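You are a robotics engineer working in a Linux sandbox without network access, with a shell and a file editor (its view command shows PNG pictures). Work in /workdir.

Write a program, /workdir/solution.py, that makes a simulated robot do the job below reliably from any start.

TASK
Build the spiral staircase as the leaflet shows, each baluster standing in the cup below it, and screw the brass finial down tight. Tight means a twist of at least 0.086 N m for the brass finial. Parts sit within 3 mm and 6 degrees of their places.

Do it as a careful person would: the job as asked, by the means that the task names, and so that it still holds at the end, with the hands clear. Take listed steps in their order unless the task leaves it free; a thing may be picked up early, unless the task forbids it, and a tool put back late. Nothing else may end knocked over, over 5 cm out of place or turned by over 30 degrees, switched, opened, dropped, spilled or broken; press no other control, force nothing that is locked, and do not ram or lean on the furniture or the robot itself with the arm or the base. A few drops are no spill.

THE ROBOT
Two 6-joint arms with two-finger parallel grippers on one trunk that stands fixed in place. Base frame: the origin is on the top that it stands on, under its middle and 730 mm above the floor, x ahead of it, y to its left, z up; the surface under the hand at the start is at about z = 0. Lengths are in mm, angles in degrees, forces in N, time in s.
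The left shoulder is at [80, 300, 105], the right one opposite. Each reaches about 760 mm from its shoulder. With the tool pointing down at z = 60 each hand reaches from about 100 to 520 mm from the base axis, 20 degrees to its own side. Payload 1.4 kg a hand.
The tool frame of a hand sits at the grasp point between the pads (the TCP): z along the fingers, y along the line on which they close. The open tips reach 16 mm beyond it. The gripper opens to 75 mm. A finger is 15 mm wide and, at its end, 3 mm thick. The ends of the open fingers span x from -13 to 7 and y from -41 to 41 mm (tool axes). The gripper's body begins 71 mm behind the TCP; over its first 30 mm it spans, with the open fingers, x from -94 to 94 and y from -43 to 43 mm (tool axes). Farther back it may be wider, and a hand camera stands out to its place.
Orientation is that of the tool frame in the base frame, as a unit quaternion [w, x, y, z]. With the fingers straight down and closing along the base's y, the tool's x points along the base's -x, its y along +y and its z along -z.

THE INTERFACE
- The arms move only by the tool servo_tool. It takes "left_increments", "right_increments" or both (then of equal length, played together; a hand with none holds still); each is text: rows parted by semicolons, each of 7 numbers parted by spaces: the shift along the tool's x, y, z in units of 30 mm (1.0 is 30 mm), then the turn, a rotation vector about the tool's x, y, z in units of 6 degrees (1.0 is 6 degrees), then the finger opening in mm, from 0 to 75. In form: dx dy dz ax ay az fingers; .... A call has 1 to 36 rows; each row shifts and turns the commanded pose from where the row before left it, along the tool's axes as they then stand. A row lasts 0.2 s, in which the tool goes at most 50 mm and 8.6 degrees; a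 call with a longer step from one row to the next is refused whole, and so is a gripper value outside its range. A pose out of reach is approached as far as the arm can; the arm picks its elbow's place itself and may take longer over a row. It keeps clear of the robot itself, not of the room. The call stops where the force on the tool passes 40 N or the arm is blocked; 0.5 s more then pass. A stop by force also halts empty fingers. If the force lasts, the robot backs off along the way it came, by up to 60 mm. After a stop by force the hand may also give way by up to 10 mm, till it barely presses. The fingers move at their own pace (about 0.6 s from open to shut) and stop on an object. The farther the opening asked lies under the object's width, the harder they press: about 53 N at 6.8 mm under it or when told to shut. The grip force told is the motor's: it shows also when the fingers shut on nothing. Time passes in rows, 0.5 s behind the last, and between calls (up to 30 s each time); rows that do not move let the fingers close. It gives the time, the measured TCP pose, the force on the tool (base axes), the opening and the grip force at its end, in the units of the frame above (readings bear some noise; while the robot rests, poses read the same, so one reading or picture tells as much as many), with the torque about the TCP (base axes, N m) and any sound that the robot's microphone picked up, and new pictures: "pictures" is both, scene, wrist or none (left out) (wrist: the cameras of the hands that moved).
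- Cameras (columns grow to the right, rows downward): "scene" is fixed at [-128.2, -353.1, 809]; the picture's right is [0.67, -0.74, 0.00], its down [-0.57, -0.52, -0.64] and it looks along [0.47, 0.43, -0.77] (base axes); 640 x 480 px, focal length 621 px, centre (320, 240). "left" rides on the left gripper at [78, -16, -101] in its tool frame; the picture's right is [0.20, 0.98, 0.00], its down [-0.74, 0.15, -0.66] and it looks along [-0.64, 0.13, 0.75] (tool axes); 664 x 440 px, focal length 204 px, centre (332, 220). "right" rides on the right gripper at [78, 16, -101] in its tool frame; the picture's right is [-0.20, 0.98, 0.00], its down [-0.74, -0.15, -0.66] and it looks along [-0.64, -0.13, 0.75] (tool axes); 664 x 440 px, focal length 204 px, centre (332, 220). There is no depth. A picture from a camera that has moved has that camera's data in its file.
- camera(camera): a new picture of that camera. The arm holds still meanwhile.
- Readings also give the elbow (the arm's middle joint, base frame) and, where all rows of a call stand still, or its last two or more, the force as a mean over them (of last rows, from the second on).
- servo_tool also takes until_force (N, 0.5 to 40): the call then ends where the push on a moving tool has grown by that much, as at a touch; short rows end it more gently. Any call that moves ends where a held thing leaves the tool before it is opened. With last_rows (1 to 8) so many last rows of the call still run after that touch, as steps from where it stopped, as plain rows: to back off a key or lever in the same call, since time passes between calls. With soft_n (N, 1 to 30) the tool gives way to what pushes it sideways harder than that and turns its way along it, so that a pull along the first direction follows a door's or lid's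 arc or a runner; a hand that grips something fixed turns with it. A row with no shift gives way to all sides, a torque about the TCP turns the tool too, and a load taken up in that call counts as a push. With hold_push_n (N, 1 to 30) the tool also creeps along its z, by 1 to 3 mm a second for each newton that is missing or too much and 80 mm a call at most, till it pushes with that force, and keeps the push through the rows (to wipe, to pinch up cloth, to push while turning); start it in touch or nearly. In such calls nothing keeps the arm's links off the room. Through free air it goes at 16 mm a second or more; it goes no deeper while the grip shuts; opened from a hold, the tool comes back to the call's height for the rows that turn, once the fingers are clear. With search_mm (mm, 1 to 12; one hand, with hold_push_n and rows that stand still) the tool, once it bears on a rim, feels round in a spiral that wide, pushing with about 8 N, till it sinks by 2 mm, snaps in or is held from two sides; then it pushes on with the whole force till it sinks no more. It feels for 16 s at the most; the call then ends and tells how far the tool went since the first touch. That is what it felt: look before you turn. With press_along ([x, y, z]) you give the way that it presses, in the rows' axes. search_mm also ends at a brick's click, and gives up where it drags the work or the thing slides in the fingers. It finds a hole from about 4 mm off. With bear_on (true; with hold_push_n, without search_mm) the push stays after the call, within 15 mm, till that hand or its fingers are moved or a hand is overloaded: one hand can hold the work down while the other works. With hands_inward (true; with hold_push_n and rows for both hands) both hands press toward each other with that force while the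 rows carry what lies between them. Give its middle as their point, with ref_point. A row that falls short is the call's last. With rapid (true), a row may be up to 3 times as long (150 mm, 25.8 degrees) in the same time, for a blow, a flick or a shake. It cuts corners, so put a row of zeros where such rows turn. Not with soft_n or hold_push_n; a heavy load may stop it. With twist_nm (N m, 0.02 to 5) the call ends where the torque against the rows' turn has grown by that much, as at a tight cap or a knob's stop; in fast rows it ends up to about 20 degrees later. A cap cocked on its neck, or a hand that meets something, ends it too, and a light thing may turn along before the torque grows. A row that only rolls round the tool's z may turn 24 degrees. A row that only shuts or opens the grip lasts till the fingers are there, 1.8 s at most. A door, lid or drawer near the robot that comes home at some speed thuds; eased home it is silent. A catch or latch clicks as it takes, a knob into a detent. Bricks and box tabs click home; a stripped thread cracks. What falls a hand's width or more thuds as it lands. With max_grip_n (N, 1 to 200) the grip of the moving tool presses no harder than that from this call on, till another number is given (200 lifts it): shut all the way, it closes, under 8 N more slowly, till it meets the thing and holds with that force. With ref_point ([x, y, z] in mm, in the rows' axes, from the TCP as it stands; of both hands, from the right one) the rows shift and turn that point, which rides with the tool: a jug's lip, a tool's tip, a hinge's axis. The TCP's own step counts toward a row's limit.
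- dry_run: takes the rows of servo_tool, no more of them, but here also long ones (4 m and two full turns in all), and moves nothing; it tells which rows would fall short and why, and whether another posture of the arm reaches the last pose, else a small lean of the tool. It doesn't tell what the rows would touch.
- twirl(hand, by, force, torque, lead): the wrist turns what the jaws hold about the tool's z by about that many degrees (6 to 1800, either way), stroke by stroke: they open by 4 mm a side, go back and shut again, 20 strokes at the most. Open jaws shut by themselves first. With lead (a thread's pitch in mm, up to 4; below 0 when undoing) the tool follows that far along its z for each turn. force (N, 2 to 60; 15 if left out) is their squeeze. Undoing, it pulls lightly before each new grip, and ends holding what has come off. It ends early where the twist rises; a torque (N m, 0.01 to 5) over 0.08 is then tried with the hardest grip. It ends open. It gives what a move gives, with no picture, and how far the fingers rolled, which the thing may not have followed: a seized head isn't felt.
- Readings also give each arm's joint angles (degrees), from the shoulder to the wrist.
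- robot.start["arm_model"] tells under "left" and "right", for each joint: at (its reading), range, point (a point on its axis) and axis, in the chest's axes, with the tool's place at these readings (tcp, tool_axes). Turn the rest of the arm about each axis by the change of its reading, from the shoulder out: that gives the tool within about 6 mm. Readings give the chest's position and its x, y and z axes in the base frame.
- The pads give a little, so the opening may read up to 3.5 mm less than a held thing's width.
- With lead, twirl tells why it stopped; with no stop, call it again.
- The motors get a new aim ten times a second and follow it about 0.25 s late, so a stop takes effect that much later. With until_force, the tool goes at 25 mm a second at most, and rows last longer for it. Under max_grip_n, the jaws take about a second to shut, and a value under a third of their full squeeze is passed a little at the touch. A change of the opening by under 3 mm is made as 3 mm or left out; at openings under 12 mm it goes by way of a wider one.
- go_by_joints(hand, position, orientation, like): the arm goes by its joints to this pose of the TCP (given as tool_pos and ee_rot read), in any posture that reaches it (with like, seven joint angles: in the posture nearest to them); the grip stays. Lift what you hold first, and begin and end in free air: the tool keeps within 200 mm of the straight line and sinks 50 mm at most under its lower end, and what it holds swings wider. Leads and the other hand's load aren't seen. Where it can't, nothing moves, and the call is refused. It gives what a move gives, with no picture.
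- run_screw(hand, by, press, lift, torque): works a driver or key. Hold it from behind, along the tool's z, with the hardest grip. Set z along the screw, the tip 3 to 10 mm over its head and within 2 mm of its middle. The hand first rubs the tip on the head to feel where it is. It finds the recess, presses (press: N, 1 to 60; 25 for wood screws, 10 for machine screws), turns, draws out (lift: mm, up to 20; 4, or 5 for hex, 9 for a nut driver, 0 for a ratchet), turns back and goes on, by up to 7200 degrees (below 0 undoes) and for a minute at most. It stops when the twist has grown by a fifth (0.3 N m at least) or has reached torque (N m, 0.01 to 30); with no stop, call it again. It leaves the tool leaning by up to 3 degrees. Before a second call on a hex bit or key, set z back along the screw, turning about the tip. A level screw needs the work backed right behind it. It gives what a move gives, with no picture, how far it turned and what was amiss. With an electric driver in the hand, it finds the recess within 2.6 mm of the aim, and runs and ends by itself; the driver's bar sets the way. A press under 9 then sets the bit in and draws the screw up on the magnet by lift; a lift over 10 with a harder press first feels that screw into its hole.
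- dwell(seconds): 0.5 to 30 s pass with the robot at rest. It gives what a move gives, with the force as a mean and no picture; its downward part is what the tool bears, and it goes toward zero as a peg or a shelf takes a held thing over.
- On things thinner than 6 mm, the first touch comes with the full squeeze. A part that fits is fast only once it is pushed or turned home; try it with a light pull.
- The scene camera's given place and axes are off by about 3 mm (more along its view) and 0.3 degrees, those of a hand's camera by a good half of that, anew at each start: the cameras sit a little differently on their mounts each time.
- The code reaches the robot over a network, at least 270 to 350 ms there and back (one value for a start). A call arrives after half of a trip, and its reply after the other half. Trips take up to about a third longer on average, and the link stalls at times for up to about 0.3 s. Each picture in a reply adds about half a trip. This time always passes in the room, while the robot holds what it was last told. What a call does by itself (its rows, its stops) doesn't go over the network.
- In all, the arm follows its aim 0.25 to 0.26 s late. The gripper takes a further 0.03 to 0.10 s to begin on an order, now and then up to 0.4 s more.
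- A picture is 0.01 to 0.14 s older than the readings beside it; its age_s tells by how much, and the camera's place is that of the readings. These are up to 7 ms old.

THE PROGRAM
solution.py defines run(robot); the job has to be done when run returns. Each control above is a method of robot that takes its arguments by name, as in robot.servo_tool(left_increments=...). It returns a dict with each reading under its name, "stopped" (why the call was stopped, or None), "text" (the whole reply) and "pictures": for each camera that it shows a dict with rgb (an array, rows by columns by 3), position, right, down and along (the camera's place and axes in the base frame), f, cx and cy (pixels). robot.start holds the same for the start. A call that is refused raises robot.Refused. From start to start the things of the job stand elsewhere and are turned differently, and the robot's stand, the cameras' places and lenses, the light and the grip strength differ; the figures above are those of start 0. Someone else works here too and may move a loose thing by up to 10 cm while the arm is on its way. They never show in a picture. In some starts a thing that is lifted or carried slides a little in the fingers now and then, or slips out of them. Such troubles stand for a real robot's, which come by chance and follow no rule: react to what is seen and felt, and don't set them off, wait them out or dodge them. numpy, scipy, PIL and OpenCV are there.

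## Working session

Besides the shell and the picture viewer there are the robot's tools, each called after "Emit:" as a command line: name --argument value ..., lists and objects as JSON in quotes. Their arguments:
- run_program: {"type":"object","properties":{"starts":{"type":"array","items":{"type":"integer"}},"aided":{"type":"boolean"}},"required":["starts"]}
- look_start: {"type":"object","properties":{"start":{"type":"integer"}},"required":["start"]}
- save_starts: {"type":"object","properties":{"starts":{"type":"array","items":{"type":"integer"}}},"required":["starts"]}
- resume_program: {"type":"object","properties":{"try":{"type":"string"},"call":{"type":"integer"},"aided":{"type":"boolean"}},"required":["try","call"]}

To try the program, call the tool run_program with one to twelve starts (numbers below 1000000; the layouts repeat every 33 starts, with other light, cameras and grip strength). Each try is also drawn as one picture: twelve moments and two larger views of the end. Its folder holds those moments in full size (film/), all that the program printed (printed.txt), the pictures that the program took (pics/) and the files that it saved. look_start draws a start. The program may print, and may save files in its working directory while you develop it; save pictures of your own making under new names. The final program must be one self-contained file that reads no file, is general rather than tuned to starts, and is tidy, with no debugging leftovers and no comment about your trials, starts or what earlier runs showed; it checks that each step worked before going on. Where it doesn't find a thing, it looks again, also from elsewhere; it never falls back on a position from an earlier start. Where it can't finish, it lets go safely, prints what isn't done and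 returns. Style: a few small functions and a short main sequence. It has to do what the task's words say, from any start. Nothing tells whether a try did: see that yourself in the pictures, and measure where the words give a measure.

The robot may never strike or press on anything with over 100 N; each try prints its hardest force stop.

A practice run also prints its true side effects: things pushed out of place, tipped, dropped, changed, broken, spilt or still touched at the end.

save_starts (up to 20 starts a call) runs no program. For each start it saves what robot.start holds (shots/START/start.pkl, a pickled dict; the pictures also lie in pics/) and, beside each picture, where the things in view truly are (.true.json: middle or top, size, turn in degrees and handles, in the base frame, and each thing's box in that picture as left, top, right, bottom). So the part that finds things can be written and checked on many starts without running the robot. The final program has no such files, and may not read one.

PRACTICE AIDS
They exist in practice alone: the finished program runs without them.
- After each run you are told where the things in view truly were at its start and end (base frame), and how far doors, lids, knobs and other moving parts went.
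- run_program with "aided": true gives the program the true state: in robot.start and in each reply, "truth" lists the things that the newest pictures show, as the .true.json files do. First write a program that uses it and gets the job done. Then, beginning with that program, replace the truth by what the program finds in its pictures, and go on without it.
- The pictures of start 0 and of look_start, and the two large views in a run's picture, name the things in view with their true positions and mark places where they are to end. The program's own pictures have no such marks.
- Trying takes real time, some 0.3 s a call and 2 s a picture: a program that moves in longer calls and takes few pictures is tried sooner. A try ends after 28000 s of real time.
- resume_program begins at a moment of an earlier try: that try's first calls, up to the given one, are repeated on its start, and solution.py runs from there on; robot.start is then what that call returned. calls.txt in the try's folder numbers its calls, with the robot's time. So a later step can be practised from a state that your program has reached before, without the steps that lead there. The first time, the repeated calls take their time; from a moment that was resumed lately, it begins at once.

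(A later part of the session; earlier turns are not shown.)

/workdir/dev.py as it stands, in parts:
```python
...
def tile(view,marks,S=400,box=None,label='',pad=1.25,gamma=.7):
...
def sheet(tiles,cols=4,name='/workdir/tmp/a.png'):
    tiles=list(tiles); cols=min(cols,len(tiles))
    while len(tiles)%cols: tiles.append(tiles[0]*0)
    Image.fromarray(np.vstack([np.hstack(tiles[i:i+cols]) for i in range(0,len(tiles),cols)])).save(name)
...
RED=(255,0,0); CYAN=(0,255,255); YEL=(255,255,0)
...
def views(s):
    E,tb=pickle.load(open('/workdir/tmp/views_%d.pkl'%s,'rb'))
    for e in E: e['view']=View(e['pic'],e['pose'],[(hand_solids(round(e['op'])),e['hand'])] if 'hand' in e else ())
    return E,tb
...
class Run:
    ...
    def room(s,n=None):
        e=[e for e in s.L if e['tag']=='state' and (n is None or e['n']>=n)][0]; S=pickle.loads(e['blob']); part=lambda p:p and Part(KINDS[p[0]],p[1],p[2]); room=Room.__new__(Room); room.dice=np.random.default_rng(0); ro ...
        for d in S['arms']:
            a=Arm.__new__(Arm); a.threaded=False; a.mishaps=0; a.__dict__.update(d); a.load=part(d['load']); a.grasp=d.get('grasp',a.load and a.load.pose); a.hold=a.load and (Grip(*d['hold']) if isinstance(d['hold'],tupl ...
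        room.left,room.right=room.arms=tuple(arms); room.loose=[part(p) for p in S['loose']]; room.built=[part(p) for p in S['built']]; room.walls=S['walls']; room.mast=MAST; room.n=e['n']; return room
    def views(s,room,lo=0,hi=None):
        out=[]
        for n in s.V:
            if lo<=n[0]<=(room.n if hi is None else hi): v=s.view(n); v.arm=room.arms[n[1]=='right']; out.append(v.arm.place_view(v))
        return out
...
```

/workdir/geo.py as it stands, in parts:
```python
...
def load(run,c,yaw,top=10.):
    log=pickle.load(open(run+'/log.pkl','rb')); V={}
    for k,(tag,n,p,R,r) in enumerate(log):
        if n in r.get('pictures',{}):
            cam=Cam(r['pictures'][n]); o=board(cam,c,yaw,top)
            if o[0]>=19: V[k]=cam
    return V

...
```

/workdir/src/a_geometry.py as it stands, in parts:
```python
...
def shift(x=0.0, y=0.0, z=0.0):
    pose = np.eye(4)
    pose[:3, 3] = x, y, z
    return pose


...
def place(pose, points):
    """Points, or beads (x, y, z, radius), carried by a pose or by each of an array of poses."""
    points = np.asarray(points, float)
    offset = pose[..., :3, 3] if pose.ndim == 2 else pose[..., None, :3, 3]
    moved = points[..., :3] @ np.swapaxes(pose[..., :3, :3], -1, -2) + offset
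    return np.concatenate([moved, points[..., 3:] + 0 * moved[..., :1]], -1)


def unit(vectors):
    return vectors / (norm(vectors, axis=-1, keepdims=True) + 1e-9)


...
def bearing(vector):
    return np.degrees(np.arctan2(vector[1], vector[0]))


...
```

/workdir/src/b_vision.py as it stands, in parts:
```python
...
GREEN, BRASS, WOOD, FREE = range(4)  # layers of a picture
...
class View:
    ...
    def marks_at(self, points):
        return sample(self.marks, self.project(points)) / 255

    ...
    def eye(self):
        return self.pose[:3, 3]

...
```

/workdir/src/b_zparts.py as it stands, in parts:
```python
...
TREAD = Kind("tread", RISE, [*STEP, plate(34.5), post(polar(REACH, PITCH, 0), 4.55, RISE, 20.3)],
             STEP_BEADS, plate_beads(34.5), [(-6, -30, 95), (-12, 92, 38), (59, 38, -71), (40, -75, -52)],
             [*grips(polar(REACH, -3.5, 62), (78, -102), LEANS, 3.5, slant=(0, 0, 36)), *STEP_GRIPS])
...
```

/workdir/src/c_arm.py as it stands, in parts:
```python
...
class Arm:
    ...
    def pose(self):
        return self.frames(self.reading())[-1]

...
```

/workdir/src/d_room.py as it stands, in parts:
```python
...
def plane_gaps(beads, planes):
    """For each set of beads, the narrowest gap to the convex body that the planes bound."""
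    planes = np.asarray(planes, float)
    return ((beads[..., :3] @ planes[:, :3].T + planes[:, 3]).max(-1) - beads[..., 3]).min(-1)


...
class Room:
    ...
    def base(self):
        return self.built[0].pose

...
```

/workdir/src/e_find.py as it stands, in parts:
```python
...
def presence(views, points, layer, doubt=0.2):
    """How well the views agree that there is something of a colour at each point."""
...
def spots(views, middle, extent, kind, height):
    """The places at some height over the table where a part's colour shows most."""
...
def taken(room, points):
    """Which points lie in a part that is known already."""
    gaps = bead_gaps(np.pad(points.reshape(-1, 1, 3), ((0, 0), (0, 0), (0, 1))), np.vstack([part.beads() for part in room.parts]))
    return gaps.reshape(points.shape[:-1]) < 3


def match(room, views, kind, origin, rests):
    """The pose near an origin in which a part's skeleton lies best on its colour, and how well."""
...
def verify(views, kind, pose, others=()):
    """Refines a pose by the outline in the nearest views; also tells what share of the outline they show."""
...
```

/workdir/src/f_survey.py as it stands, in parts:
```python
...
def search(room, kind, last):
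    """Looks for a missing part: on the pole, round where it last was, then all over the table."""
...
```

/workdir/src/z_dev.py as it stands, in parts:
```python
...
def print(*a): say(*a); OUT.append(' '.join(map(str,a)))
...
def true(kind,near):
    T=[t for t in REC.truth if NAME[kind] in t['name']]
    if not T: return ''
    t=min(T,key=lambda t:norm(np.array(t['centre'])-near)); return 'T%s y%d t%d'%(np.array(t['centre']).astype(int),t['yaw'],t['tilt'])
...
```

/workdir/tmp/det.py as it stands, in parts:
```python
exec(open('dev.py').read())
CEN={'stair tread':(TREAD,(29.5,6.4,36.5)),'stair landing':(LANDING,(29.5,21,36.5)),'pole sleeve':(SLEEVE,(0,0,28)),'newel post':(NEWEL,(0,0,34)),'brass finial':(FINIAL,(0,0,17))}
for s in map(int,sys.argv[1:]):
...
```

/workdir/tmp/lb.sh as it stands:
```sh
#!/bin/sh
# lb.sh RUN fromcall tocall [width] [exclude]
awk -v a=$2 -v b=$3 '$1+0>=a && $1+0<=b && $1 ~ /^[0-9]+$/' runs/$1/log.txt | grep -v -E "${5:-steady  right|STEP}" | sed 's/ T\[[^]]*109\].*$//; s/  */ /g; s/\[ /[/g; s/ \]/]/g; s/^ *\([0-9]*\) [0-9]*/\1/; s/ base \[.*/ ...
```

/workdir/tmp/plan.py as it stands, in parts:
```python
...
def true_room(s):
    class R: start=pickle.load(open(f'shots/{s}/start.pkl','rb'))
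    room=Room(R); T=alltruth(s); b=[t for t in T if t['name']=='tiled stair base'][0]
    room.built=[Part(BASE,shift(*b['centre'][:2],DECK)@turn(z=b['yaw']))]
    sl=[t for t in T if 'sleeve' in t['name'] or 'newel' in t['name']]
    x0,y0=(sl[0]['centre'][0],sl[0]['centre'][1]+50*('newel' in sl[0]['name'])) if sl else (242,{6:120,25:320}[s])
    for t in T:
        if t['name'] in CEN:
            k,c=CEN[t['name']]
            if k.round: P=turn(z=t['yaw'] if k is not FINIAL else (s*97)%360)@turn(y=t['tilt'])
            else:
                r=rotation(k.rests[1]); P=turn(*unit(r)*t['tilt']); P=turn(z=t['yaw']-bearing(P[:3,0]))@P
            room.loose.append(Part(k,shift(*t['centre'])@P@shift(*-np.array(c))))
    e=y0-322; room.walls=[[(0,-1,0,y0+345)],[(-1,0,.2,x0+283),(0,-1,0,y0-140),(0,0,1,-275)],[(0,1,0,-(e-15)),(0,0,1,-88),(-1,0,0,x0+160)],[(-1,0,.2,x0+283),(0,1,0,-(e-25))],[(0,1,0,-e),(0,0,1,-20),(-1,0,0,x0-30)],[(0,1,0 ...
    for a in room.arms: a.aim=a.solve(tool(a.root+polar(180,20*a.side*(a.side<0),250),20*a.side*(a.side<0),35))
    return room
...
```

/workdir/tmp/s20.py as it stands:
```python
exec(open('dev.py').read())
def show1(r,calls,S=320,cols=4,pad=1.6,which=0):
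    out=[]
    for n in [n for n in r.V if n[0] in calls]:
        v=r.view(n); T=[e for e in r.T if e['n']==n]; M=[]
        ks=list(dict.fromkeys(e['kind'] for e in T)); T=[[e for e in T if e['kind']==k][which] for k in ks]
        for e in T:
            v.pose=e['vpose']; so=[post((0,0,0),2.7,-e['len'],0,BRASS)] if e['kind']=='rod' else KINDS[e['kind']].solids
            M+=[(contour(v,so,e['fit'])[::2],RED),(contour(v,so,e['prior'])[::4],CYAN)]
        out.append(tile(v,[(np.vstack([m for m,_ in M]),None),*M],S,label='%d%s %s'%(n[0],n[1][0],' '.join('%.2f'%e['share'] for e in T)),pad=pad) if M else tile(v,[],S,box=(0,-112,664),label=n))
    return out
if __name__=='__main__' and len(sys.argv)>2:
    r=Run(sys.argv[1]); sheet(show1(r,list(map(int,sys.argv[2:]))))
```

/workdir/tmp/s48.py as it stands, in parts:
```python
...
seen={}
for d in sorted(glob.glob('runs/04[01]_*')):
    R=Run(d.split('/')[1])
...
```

```bash
cd /workdir; export OMP_NUM_THREADS=1; cat > tmp/s49.py <<'EOF'
from dev import *
out=[]
for name in ('041_start26','041_start32'):
    R=Run(name); room=R.room(0); V=R.views(room,0,90)
    Ts=[t for s in [int(name.split('start')[1])] for f in glob.glob(f'shots/{s}/pics/*.true.json') for t in json.load(open(f))['things'] if 'leaflet' in t['name']]; print(Ts[:2])
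    w=room.walls; foot,end,kit=w[1][0][3],w[1][1][3],-w[3][0][3]
    marks=[(np.array([(foot+5+l*z,y,z) for z in range(0,266,8) for y in ys]),c) for l,c,ys in ((.22,RED,(end+5,kit-55)),(.45,CYAN,(end+5,kit-55)))]
    tgt=np.array([[foot+50,(end+kit-55)/2,130.]]); pts=np.vstack([m for m,_ in marks])
    V=sorted(V,key=lambda v:-v.marks_at(pts)[:,FREE].mean()-abs(v.eye[1]-tgt[0,1])/3000)[:3]
    out+=[tile(v,[(pts,None),*marks],420,pad=1.3) for v in V]
sheet(out,3)
EOF
python tmp/s49.py 2>&1 | cut -c1-350
```

```text
[{'name': 'staircase leaflet', 'centre': [570.0, 193.0, 133.0], 'size': [420.0, 193.0, 265.0], 'yaw': -91.0, 'tilt': 0, 'foot_top_z': [0.0, 265.0], 'box': [304, 114, 510, 288]}, {'name': 'staircase leaflet', 'centre': [570.0, 193.0, 133.0], 'size': [420.0, 193.0, 265.0], 'yaw': -91.0, 'tilt': 0, 'foot_top_z': [0.0, 265.0], 'box': [512, 153, 664, 31
[]
```

View /workdir/tmp/a.png

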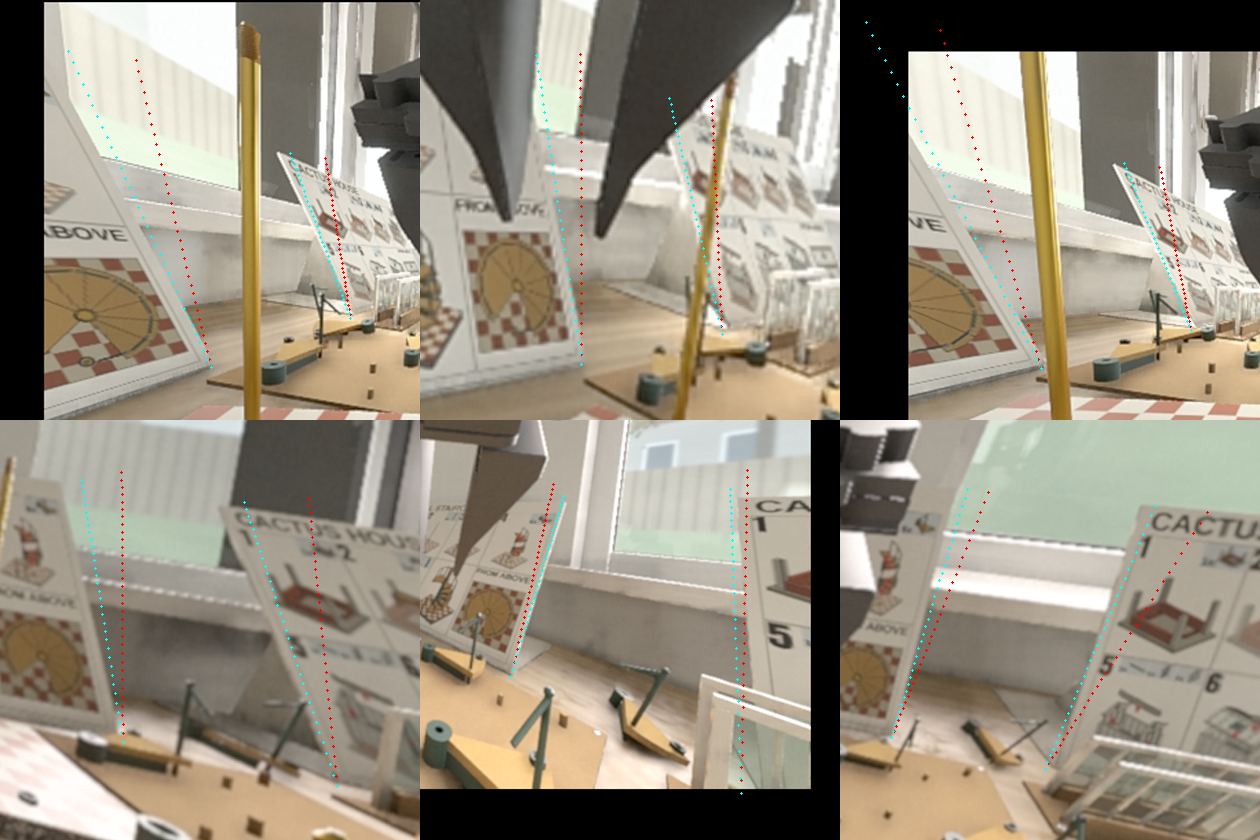

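```bash
cd /workdir; sh tmp/lb.sh 041_start0 668 790 150 | head -50; echo; head -24 runs/041_start30/log.txt | cut -c1-120 | grep -v study;  sh tmp/lb.sh 041_start30 640 720 150
```

```text
676 sight [-0 -0 80] a219 hand[-0 -0 0][0 -3 -0] w11 lag[-0 -0 0] Ls0.98 Lr0.93
680 sight [-0 0 72] a220 hand[-0 -0 0][0 -1 -0] w11 lag[0 0 0] Ls1.00 Lr0.89
682 sight [-1 -0 57] a219 hand[-0 -0 0][0 -2 -0] w11 lag[1 -1 1] Ls0.98 Lr0.96
682 lower [372 126 150] ..
688 lags 6 -1 0 -0 -2 way [[57.0, -140], [7.0, -140]]
688 set_home -140.0
689 Trouble: the sleeve has turned in the fingers.
689 steady left
692 Trouble: the sleeve has turned in the fingers.
692 steady left
695 sight [-0 0 8] a230 hand[-2 0 0][0 22 -0] w11 lag[0 -1 0] Ls0.19 Ls0.90 Ls0.16 Ll0.86
695 lower [374 126 150] [[8 230]
697 lags -0 way [[9.0, 230], [7.0, 230]]
697 set_home 230.0
698 Trouble: the sleeve has turned in the fingers.
698 steady left
701 sight [-0 0 6] a231 hand[-7 1 -5][2 30 -0] w11 lag[0 0 0] Ls0.03 Ls0.86 Ls0.58 Ll0.96
701 lower [373 126 150] ..
703 lags -2 way [[7.0, 232], [7.0, 235]]
703 set_home 235.0
704 sight [0 -0 6] a233 hand[-6 1 -5][0 30 -1] w11 lag[0 0 -0] Ls0.68 Ll0.95
708 accept False [0 -0 -2] [-3 8 -124] sleeve [377 129 176] y-42 T[325 107 37] y-5 t89 Ls0.36 Ll0.96
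708 relocate 
716 accept False [-1 -1 -1] [-4 8 -123] sleeve [377 129 176] y-42 T[325 107 37] y-5 t89 
716 take left sleeve@[375 127 148] ~0/40 True
720 refit False sleeve [377 129 176] y-42 T[325 107 37] y-5 t89 lag[-0 0 -1] Ls0.09
720 Trouble: the sleeve is not where it was.
720 steady left
722 relocate 
725 search sleeve [377 129 176]
744 found; missing ['sleeve']
744 found; missing []
744 restage left sleeve@[473 -47 8] ~b-180/-60 [108 -98 6]
744 take left sleeve@[473 -47 8] ~b-180/-60
748 refit False sleeve [459 -23 12] y136 T[325 107 37] y-5 t89 lag[-1 -0 4] Ls0.24 Ls0.29 Ls0.42 Ls0.22
748 Trouble: the sleeve is not where it was.
748 steady left
750 relocate 
760 search sleeve [458 -22 12]
781 found; missing ['sleeve']
781 found; missing []
781 Trouble: neither hand can get at the next sleeve.
781 steady left
783 relocate 
789 search sleeve [509 11 4]

  82   210    found; missing ['tread']
  94   273    found; missing ['tread']
 106   314    found; missing ['tread']
 119   360    found; missing ['tread']
 132   406    found; missing ['tread']
 144   449 walls [562.  522.8 522.8  88.   96.  238.    8. ] base [347.8 250.5  14. ] -89
 144   449 left [ 0.8  0.6  0.5 -0.5 -2.4  1.2] [ 2.8 18.9 -3.6] [ 0.4 -1.3  0. ]
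 144   449 right [-1.6  0.6 -2.   4.9  0.4 -1.2] [ -2.   16.3 -13.2] [-0.4 -0.6  0. ]
 144   449     base [347.8 250.5 109. ] y-89 T[348 243 109] y-87 t0
 144   449     landing [316.4 424.8  37.9] y66 T[312 416  38] y68 t11
 144   449     tread [156.3 424.8  34.4] y-28 T[152 413  35] y-26 t17
 144   449     tread [354.5 -21.8  39.6] y-92 T[362 -29  42] y-90 t0
 144   449     tread [448.7  71.6  37.9] y-91 T[454  68  42] y-90 t0
 144   449     tread [261.3 -19.9  40.2] y-92 T[270 -29  42] y-90 t0
 144   449     tread [118.1 208.2  34.3] y5 T[120 194  35] y6 t17
 144   449     tread [291.3  81.9  40.9] y104 T[296  72  41] y106 t3
 144   449     sleeve [240.8 231.5  31.9] y24 T[242 220  33] y-90 t0
 144   449     newel [239.2 181.3  38.5] y24 T[242 170  39] y-90 t0
 144   449     finial [183.6 302.6   6. ] y70 T[184 290   9] y-71 t93
 144   449 STEP 1 newel post cpu 81 mem 218
 144   449 take  left newel@[239. 181.   5.] 0/40 False
 148   457    refit True newel [239.  179.7  38.1] y23 T[242 170  39] y-90 t0 lag[-0.8  1.1 -0.6] Lt0.53 Lt0.48 Lt0.46 L
641 sight [-0 1 123] a0 hand[-0 -1 1][0 -0 0] w2 lag[0 -0 -1] Lt0.76 Lr0.93
641 lower [348 250 82] ..
651 lags 3 -1 -3 -2 -1 -2 -3 1 -1 way [[125.0, 0], [7.0, 0]]
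651 set_home 0.0
652 sight [-0 0 7] a-0 hand[-0 -0 1][0 0 -0] w2 lag[-0 0 1] Lt0.86 Lt0.69
656 accept True [-0 0 0] [0 1 -0] tread [375 235 118] y-42 T[376 228 118] y-41 t2 Lt0.86 Lt0.82
656 take left tread@[401 -63 10] b-155/50 False
660 refit False tread [370 -61 46] y166 T[551 -86 35] y92 t17 lag[0 0 -0] Lt0.16
660 Trouble: the tread is not where it was.
660 steady left
662 relocate 
665 search tread [352 -46 49]
683 found; missing ['tread']
683 found; missing ['tread']
703 found; missing []
703 found; missing []
703 take left tread@[490 84 8] -102/60 False
707 refit False tread [468 96 47] y151 T[365 216 101] y-70 t2 lag[-0 -0 2] Lt0.00 Lt0.00 Lt0.00 Lt0.12
707 Trouble: the tread is not where it was.
707 steady left
709 relocate 
713 search tread [455 115 50]
```

```bash
cd /workdir; export OMP_NUM_THREADS=1; awk '$1>=655 && $1<=690' runs/041_start0/log.txt | cut -c1-210 | sed 's/  */ /g' | tail -16; python - <<'EOF'
from dev import *
R=Run('041_start0')
for n in R.V:
    if 655<=n[0]<=705: print(n[0],[(t['name'][-6:],t['centre'],t['tilt']) for t in R.V[n]['truth'] if 'sleeve' in t['name'] or 'base' in t['name']])
EOF
python tmp/s20.py 041_start0 672 676 680 682 689 695 701 708
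```

```text
 656 1812 refit True sleeve [234.9 117.8 36. ] y21 T[242 120 33] y-90 t0 lag[-1.6 -0.1 -1.7] Ls0.89
 662 1831 took hand[-1.1 -0.6 -0.6][ 0.2 -0.7 -0.2] w11.3 Ls0.91
 662 1831 STEP 10 sleeve cpu 126 mem 246
 662 1831 thread -140.0
 666 1848 touch_down -140.0
 667 1848 sight [-1.3 0.3 82.1] a220.1 hand[-0.6 -0.7 0.6][ 0.4 -1. -0.1] w11.3 lag[-0.3 0.6 -1.5] Ls0.90 Lr0.87 base [372.9 126.3] T[373 125 109] y-83 t0
 676 1882 sight [-0.8 -0.2 80.7] a219.8 hand[-0.5 -0.7 0.8][ 0.8 -3.5 -0.1] w11.3 lag[-0.6 -0.8 0.1] Ls0.98 Lr0.93 base [372.9 126.3] T[373 125 109] y-83 t0
 680 1893 sight [-0. 0.3 72.7] a220.0 hand[-0.6 -0.7 0.8][ 0.6 -1.5 -0.2] w11.3 lag[0.4 0.2 0.4] Ls1.00 Lr0.89 base [372.9 126.3] T[373 125 109] y-83 t0
 682 1901 sight [-1.8 -0.8 57.9] a219.7 hand[-0.8 -0.7 0. ][ 0.7 -2.4 -0.2] w11.3 lag[ 1. -1.3 1.4] Ls0.98 Lr0.96 base [372.9 126.3] T[373 125 109] y-83 t0
 682 1901 lower [372.9 126.3 150. ] ..
 688 1914 lags 6 -1 0 -0 -2 way [[57.0, -140.0], [7.0, -140.0]]
 688 1914 set_home -140.0
 689 1914 Trouble: the sleeve has turned in the fingers.
 689 1914 steady left
 690 1917 steady right
656 [('r base', [373.0, 125.0, 109.0], 0), ('sleeve', [242.0, 120.0, 33.0], 0)]
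662 [('r base', [373.0, 125.0, 109.0], 0), ('sleeve', [242.0, 120.0, 78.0], 0)]
667 [('r base', [373.0, 125.0, 109.0], 0), ('sleeve', [377.0, 118.0, 255.0], 3)]
676 [('r base', [373.0, 125.0, 109.0], 0), ('sleeve', [378.0, 118.0, 256.0], 3)]
680 [('r base', [373.0, 125.0, 109.0], 0), ('sleeve', [379.0, 118.0, 248.0], 6)]
682 [('r base', [373.0, 125.0, 109.0], 0), ('sleeve', [379.0, 116.0, 234.0], 4)]
689 [('r base', [373.0, 125.0, 109.0], 0), ('sleeve', [379.0, 116.0, 182.0], 5)]
692 [('r base', [373.0, 125.0, 109.0], 0), ('sleeve', [379.0, 116.0, 182.0], 5)]
695 [('r base', [373.0, 125.0, 109.0], 0), ('sleeve', [379.0, 116.0, 182.0], 5)]
698 [('r base', [373.0, 125.0, 109.0], 0), ('sleeve', [381.0, 115.0, 181.0], 5)]
701 [('r base', [373.0, 125.0, 109.0], 0), ('sleeve', [381.0, 115.0, 180.0], 5)]
704 [('r base', [373.0, 125.0, 109.0], 0), ('sleeve', [382.0, 117.0, 180.0], 5)]
```

View /workdir/tmp/a.png

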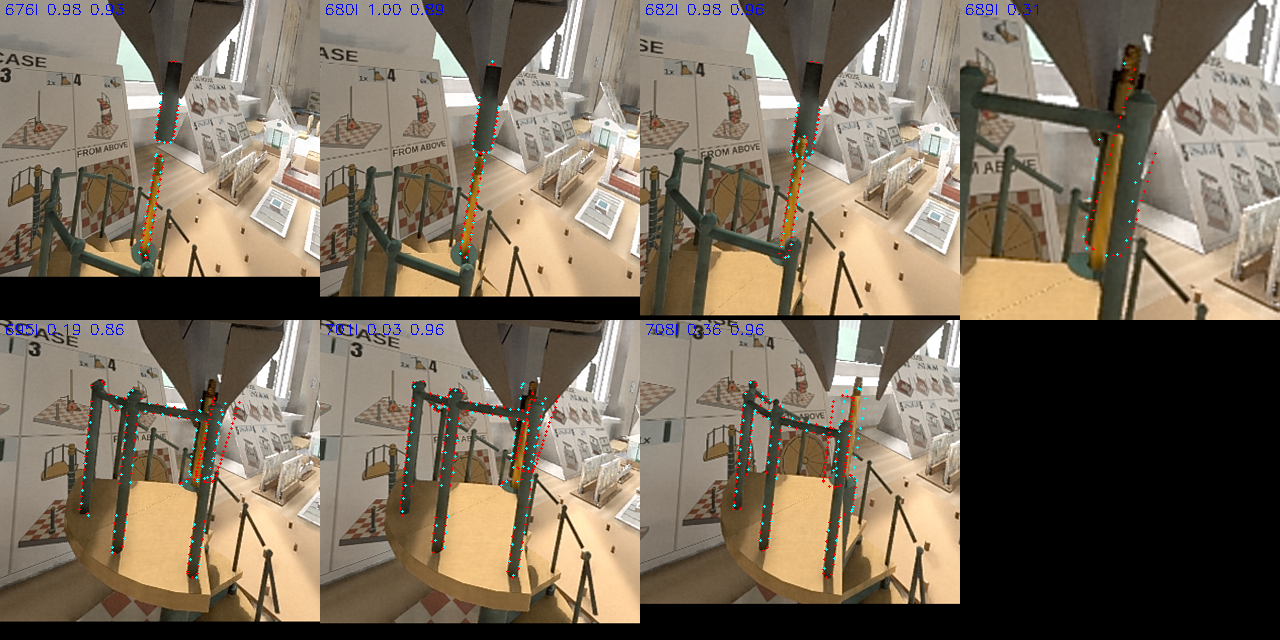

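```bash
cd /workdir; export OMP_NUM_THREADS=1; cat > tmp/s50.py <<'EOF'
from dev import *
import re
for d in sorted(glob.glob('runs/04[01]_*')):
    L=[re.sub(r'\s+',' ',l.replace('[ ','[')).strip() for l in open(d+'/log.txt').read().splitlines()]; R=Run(d.split('/')[1]); out=''
    V=lambda s:np.array(s.split(),float)
    for i,l in enumerate(L):
        m=re.search(r'take left sleeve@\[(.*?)\] (\S+) False',l)
        if m:
            out+=' | %s'%m.group(2)
            for x in L[i+1:i+5]:
                k=re.search(r'refit \w+ sleeve \[(.*?)\] y\S+ T\[(.*?)\]',x)
                if k and not out.endswith('>'): out+=' %s'%(V(k.group(1))-V(k.group(2)))[[0,2]].round().astype(int); last=V(k.group(2))
            out=out.replace(m.group(2),m.group(2)+' pre%s'%(V(m.group(1))+[0,0,28]-last)[[0,2]].round().astype(int),1)
        if ' touch_down ' in l and any('STEP 10' in x for x in L[i-2:i]):
            S=[]
            for x in L[i+1:]:
                if ' sight ' not in x: break
                S.append(int(x.split()[0]))
            offs=[]
            for n in S:
                T={t['name']:np.array(t['centre']) for t in R.V[(n,'left')]['truth']}
                if 'pole sleeve' in T and 'tiled stair base' in T:
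                    away=unit((T['tiled stair base']-R.V[(n,'left')]['pose'][:3,3])[:2]); offs.append('%d:%.0f/%d'%(n-S[0],(T['pole sleeve']-T['tiled stair base'])[:2]@away,T['pole sleeve'][2]-28-218))
            out+=' '+' '.join(offs)
    if out: print(d[5:].replace('_start',' '),re.sub(' +',' ',out).replace('[ ','['))
EOF
python tmp/s50.py | cut -c1-220
```

```text
040 0  | 0/50 pre[0 2] [1 -1] [2 -1] [0 -1] 0:-2/12 3:1/0 6:-1/11 8:-1/4 10:-1/4 12:0/-12
040 11  | 0/50 pre[1 -1] [2 -1] [3 0] [2 0] 0:-3/11 3:-4/0 6:-3/11 10:-4/3 12:-2/5 17:-4/0 21:-4/3 25:-1/7 27:-0/-13
040 14  | 0/50 pre[5 0] [5 -1] [6 -1] [6 -1] 0:-1/14 3:-2/0 6:-4/13 8:-5/5 10:-2/-10
040 2  | ~0/50 pre[0 0] [0 0] [-2 0] [-2 0] 0:1/11 3:2/0 6:0/11 8:0/4 10:-1/2 12:0/-11
040 21  | 0/50 pre[-7 1] [-6 0] [-5 -1] [-6 0] 0:0/12 3:1/0 6:-2/10 10:-2/5 12:-1/-10
040 4  | ~0/50 pre[3 -1] [2 -1] [2 -1] 0:-1/14 3:-2/0 6:1/12 9:1/2 11:2/5 13:1/-1 15:2/7 17:0/-2 21:4/5 24:0/-1 26:1/3 30:1/7 32:-2/4 37:0/-9
040 5  | 0/50 pre[5 -1] [10 -4] [12 -3] [11 -2] 0:-6/16 3:-6/0 7:-5/11 9:-6/5 12:-5/6 17:-5/0 19:-7/5 22:-3/5 24:-1/-7
040 7  | 0/50 pre[1 -1] [1 1] [2 0] [0 0] 0:-3/14 3:-1/0 6:-3/12 9:-2/6 11:-2/-10
040 9  | 0/50 pre[10 0] [13 -1] [13 -1] [14 -1] 0:-7/11 3:-6/0 6:-5/10 9:-6/3 11:-3/-9
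041 0  | 0/50 pre[0 1] [-4 4] [-5 3] [-7 3] 0:8/9 9:9/10 13:9/2 15:11/-12 | ~0/40 pre[-3 -2] [-2 -2]
041 1  | ~0/50 pre[-1 1] [3 0] [3 0] [3 -1] 0:-3/13 3:-3/0 6:-4/12 9:-3/5 11:-2/-10
041 22  | 0/50 pre[-5 -1] [-4 0] [-3 0] [-5 0] 0:3/11 4:2/0 7:1/13 11:-1/2 13:0/5 15:0/-2 17:2/7 20:1/2 24:2/6 28:0/-18
041 23  | 0/50 pre[-2 0] [-3 1] [-4 1] [-4 1] 0:1/11 3:3/0 6:0/12 8:0/4 12:1/6 14:-0/-2 16:1/7 20:3/2 22:5/0 24:3/7 28:-3/2 31:-2/5 35:0/-12
041 26  | 0/50 pre[8 -2] [10 -1] [11 -1] [10 -1] 0:-4/12 8:-4/14 10:-4/4 12:-3/0 14:-3/9 18:-4/0 20:-3/7 22:-1/-11
041 27  | ~0/50 pre[-2 -1] [-2 0] [-2 0] 0:-2/14 3:-1/0 6:-2/14 8:-2/5 10:-1/-9
041 28  | 0/50 pre[-1 0] [1 -1] [2 -1] [2 -1] 0:-1/12 3:-0/0 6:-2/12 10:-3/2 12:-1/-11
041 29  | 0/50 pre[-2 -1] [-1 1] [-1 1] [-1 1] 0:0/10 3:0/0 7:-4/12 9:-6/4 12:-4/7 14:-1/-8
041 31  | 0/50 pre[-1 -1] [3 -2] [5 -2] [5 -2] 0:-7/14 4:-9/-1 7:-6/12 9:-8/3 12:-6/5 16:-5/-7
041 6  | 0/50 pre[19 0] [19 2] [19 2] [18 1] 0:2/9 5:1/0 10:0/9 12:1/4 15:-0/5 19:-0/-12
```

```bash
cd /workdir; export OMP_NUM_THREADS=1; cat > tmp/s51.py <<'EOF'
import sys; sys.argv=sys.argv[:1]
exec(open('tmp/plan.py').read())
R=Run('041_start30'); room=R.room(0); V=R.views(room,0,144)
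tr=true_room(30); P=[p for p in tr.loose if p.kind is TREAD and p.pose[0,3]>500][0].pose; P=shift(-8,2,-2)@P; sk=place(P,TREAD.skeleton[:,:3])
print('presence',presence(V,sk,GREEN).round(2),presence(V,sk,GREEN).mean())
pl=spots(V,room.base[:2,3],450,TREAD,10); out=np.min([plane_gaps(np.pad(pl,((0,0),(0,1)))[:,None],w) for w in room.walls],0)>0; ok=out&~taken(room,pl)
print(len(pl),ok.sum(),[(i,pl[i].round(),out[i],ok[:i].sum()) for i in np.argsort(norm(pl-P[:3,3],axis=1))[:3]],P[:3,3])
g,s=match(room,V,TREAD,[*P[:2,3],2],TREAD.rests[:2]); print(s,g[:3,3],bearing(g[:3,0]),verify(V,TREAD,g)[1],verify(V,TREAD,P)[1])
W=sorted(V,key=lambda v:-v.marks_at(sk)[:,FREE].mean()**3/norm(v.eye-P[:3,3]))[:8]
sheet([tile(v,[(sk,RED)],320,pad=2.5,label='%s %.0f'%(v.n,norm(v.eye-P[:3,3]))) for v in W],4)
EOF
python tmp/s51.py 2>&1 | cut -c1-350
```

```text
presence [0.53 0.05 0.04 0.07 0.06 0.31 0.36 0.41 0.44 0.48 0.49 0.54 0.5  0.4  0.34 0.31 0.27] 0.32884868141017654
153 57 [(np.int64(10), array([ 552., -115.,   10.]), np.False_, np.int64(0)), (np.int64(85), array([ 522., -154.,   10.]), np.False_, np.int64(27)), (np.int64(13), array([522., -61.,  10.]), np.True_, np.int64(0))] [ 560.7  -114.75    1.62]
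0.33229499371516175 [ 559.87 -116.65    2.85] 88.81801945953127 0.839196867429739 0.8156596807081691
```

View /workdir/tmp/a.png

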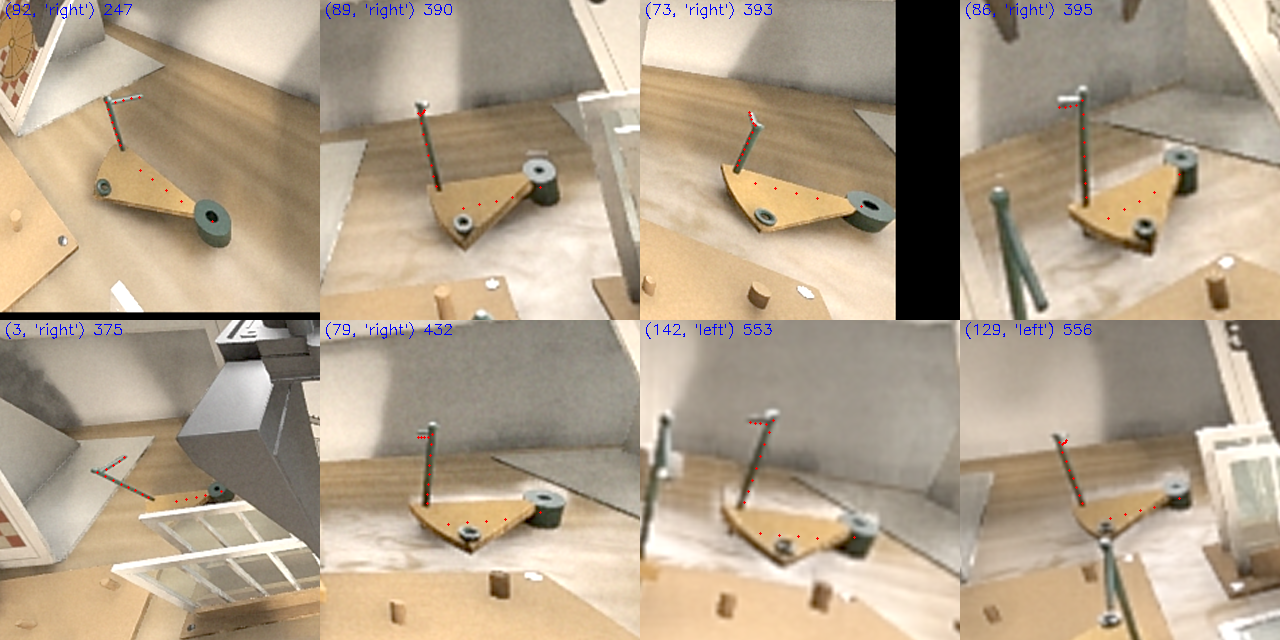

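```bash
cd /workdir && wc -l src/*.py && cat src/e_find.py
```

```text
   155 src/a_geometry.py
   351 src/b_vision.py
   148 src/b_zparts.py
   168 src/c_arm.py
   168 src/d_room.py
   125 src/e_find.py
   150 src/f_survey.py
   177 src/g_plan.py
   459 src/h_work.py
    67 src/i_main.py
   110 src/z_dev.py
  2078 total
# ---------------------------------------------------------------- finding things in pictures

def presence(views, points, layer, doubt=0.2):
    """How well the views agree that there is something of a colour at each point."""
    total = 0
    for view in views:
        weight = np.minimum(1.5 * view.focal / norm(points - view.eye, axis=-1, keepdims=True), 1.2) ** 2
        total = total + weight * view.marks_at(points)
    return total[..., layer] / (total[..., FREE] + doubt)


def woodiness(views, xs, ys):
    """How much like bare wood a rectangle of the table top looks, as rows of equal x."""
    return presence(views, np.stack(np.meshgrid(xs, ys, [0.0], indexing="ij"), -1)[:, :, 0], WOOD, 0.01)


def steepest(places, profile):
    """Where a profile falls most."""
    return places[6 + np.argmax(np.convolve(profile, np.repeat([-1, 1], 6), "valid"))]


def find_walls(views, base=None):
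    """The wall at the left and, round the base, the two leaflets and the other kit, as convex bodies."""
    ys = np.arange(330.0, 1000, 4)
    across = woodiness(views, np.arange(120.0, 420, 10), ys).mean(0)
    wall = ys[np.argmax(np.cumsum(across - np.percentile(across, 90) + 0.2))] - 8
    walls = [[(0, -1, 0, wall)]]
    if base is not None:
        x, y = base[:2, 3]
        xs = np.arange(x + 60, x + 290, 3)
        foot = min(steepest(xs, woodiness(views, xs, y + np.arange(side, side + 100, 5)).mean(1)) for side in (-80, 60)) - 5
        ys = wall - np.arange(390, 590, 3)
        end = steepest(ys, -woodiness(views, foot + np.arange(15, 40, 4), ys).mean(0))
        ys = wall - np.arange(590, 730, 4)
        kit = steepest(ys, woodiness(views, foot - np.arange(150, 290, 8), ys).mean(0))
        face = (-1, 0, 0.22, foot)
        walls += [[face, (0, -1, 0, end - 5), (0, 0, 1, -275)], [face, (0, 1, 0, 55 - kit)],
                  *([(0, 1, 0, aside - kit), (-1, 0, 0, foot - front), (0, 0, 1, -height)]
                    for aside, front, height in ((0, 310, 20), (8, 125, 88), (150, 310, 155)))]
    return walls


def see_base(view, built, least=20):
    """The base's pose in a view: of those that its tiles allow, the one that the green things on it fit; or None."""
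    poses, corners = base_guesses(view)
    if corners < least:
        return None
    greens = np.vstack([polar(REACH, SOCKET, 6), polar(REACH, FIRST_CUP, 2),
                        *(place(inv(built[0].pose) @ part.pose, part.kind.skeleton[:, :3]) for part in built[1:10])])
    scores = presence([view], place(np.array(poses), greens), GREEN, 0.01).mean(1)
    return track_base(view, poses[scores.argmax()])[0] if np.ptp(np.sort(scores)[-2:]) > 0.2 else None


def flat(base):
    return shift(*base[:2, 3], DECK) @ turn(z=bearing(base[:3, 0]))


def levelled(base):
    """The base's pose, set flat on the table unless it clearly is not."""
    return flat(base) if base[2, 2] > np.cos(np.radians(1.2)) else base


def spots(views, middle, extent, kind, height):
    """The places at some height over the table where a part's colour shows most."""
    steps = np.arange(-extent, extent, 3.0)
    grid = np.stack(np.meshgrid(middle[0] + steps, middle[1] + steps, [height]), -1)[:, :, 0]
    found = blur(presence(views, grid, kind.colour), 1)
    peaks = (found == cv2.dilate(found, np.ones((9, 9)))) & (found > 0.15)
    return grid[peaks][np.argsort(-found[peaks])]


def taken(room, points):
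    """Which points lie in a part that is known already."""
    gaps = bead_gaps(np.pad(points.reshape(-1, 1, 3), ((0, 0), (0, 0), (0, 1))), np.vstack([part.beads() for part in room.parts]))
    return gaps.reshape(points.shape[:-1]) < 3


def match(room, views, kind, origin, rests):
    """The pose near an origin in which a part's skeleton lies best on its colour, and how well."""
    poses = np.array([shift(*origin) @ joint_turns(2, np.arange(0, 360, 8)) @ rest for rest in rests]).reshape(-1, 4, 4)
    dice, turns = np.random.default_rng(0), [3.5, 0, 0] if kind.round else [3.5] * 3
    for size in (1, 1, 0.7, 0.5, 0.3, 0):
        points = place(poses, kind.skeleton[:, :3])
        scores = (presence(views, points, kind.colour) * ~taken(room, points)).mean(1)
        best = poses[np.argsort(-scores)[:4]]
        poses = np.array([*best, *(shift(*dice.normal(0, [2, 2, 1.5]) * size) @ pose
                                   @ about(kind.skeleton[0, :3], turn(*dice.normal(0, turns) * size))
                                   for pose in best for _ in range(40 * (size > 0)))])
    return best[0], scores.max()


def either_way(kind, pose):
    """The pose and, for a finial that lies on the table, its reverse: from afar they look alike."""
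    return [pose, pose @ about((0, 0, kind.height / 2), turn(x=180))][:1 + (kind is FINIAL and abs(pose[2, 2]) < 0.7)]


def verify(views, kind, pose, others=()):
    """Refines a pose by the outline in the nearest views; also tells what share of the outline they show."""
    middle = place(pose, kind.skeleton[:, :3])
    clear = [view.marks_at(middle)[:, FREE].mean() ** 3 / norm(view.eye - middle[0]) for view in views]
    fits = [(view, *trace(view, kind.at_rest, pose, [3] * 6, 6, others)) for view in np.take(views, np.argsort(clear)[:-6:-1])]
    fits = [fit for fit in sorted(fits, key=lambda fit: -fit[2])[:3] if fit[2] > 0.2]
    if len(fits) < 2:
        return pose, 0.0
    pose = fuse([(view, 0, edges) for view, _, _, edges in fits], [pose], [[4, 4, 4, 5, 5, 5]])[0]
    return pose, np.mean([fit[2] for fit in fits])


def find_parts(room, views, middle, extent, fallen=False):
    """Adds to the room those of the missing parts that the views show. fallen: they may lie on any side."""
    for kind in (LANDING, TREAD, SLEEVE, NEWEL, FINIAL):
        standing = kind in (SLEEVE, NEWEL) and not fallen
        rests = kind.rests if fallen else kind.rests[:1] if standing else kind.rests[1:] if kind is FINIAL else kind.rests[:2]
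        places = spots(views, middle, extent, kind, 35 if standing else 10) if room.missing(kind) else np.empty((0, 3))
        outside = np.min([plane_gaps(np.pad(places, ((0, 0), (0, 1)))[:, None], wall) for wall in room.walls], 0) > 0
        places = places[outside & ~taken(room, places)][:8 if kind.round else 26]
        guesses = [match(room, views, kind, [*spot[:2], 2], rests) for spot in places]
        fits = [(*verify(views, kind, pose), score) for guess, score in guesses if score > (0.65 if kind is FINIAL else 0.2)
                for pose in either_way(kind, guess)]
        for pose, share, score in sorted(fits, key=lambda fit: -fit[1] - fit[2] / 2):
            grounded = -6 < place(pose, kind.corners)[:, 2].min() < 11 + DECK * room.over_base(Part(kind, pose))
            if room.missing(kind) and share > kind.share and grounded and taken(room, place(pose, kind.skeleton[:, :3])).mean() < 0.4:
                room.loose.append(Part(kind, pose))
```

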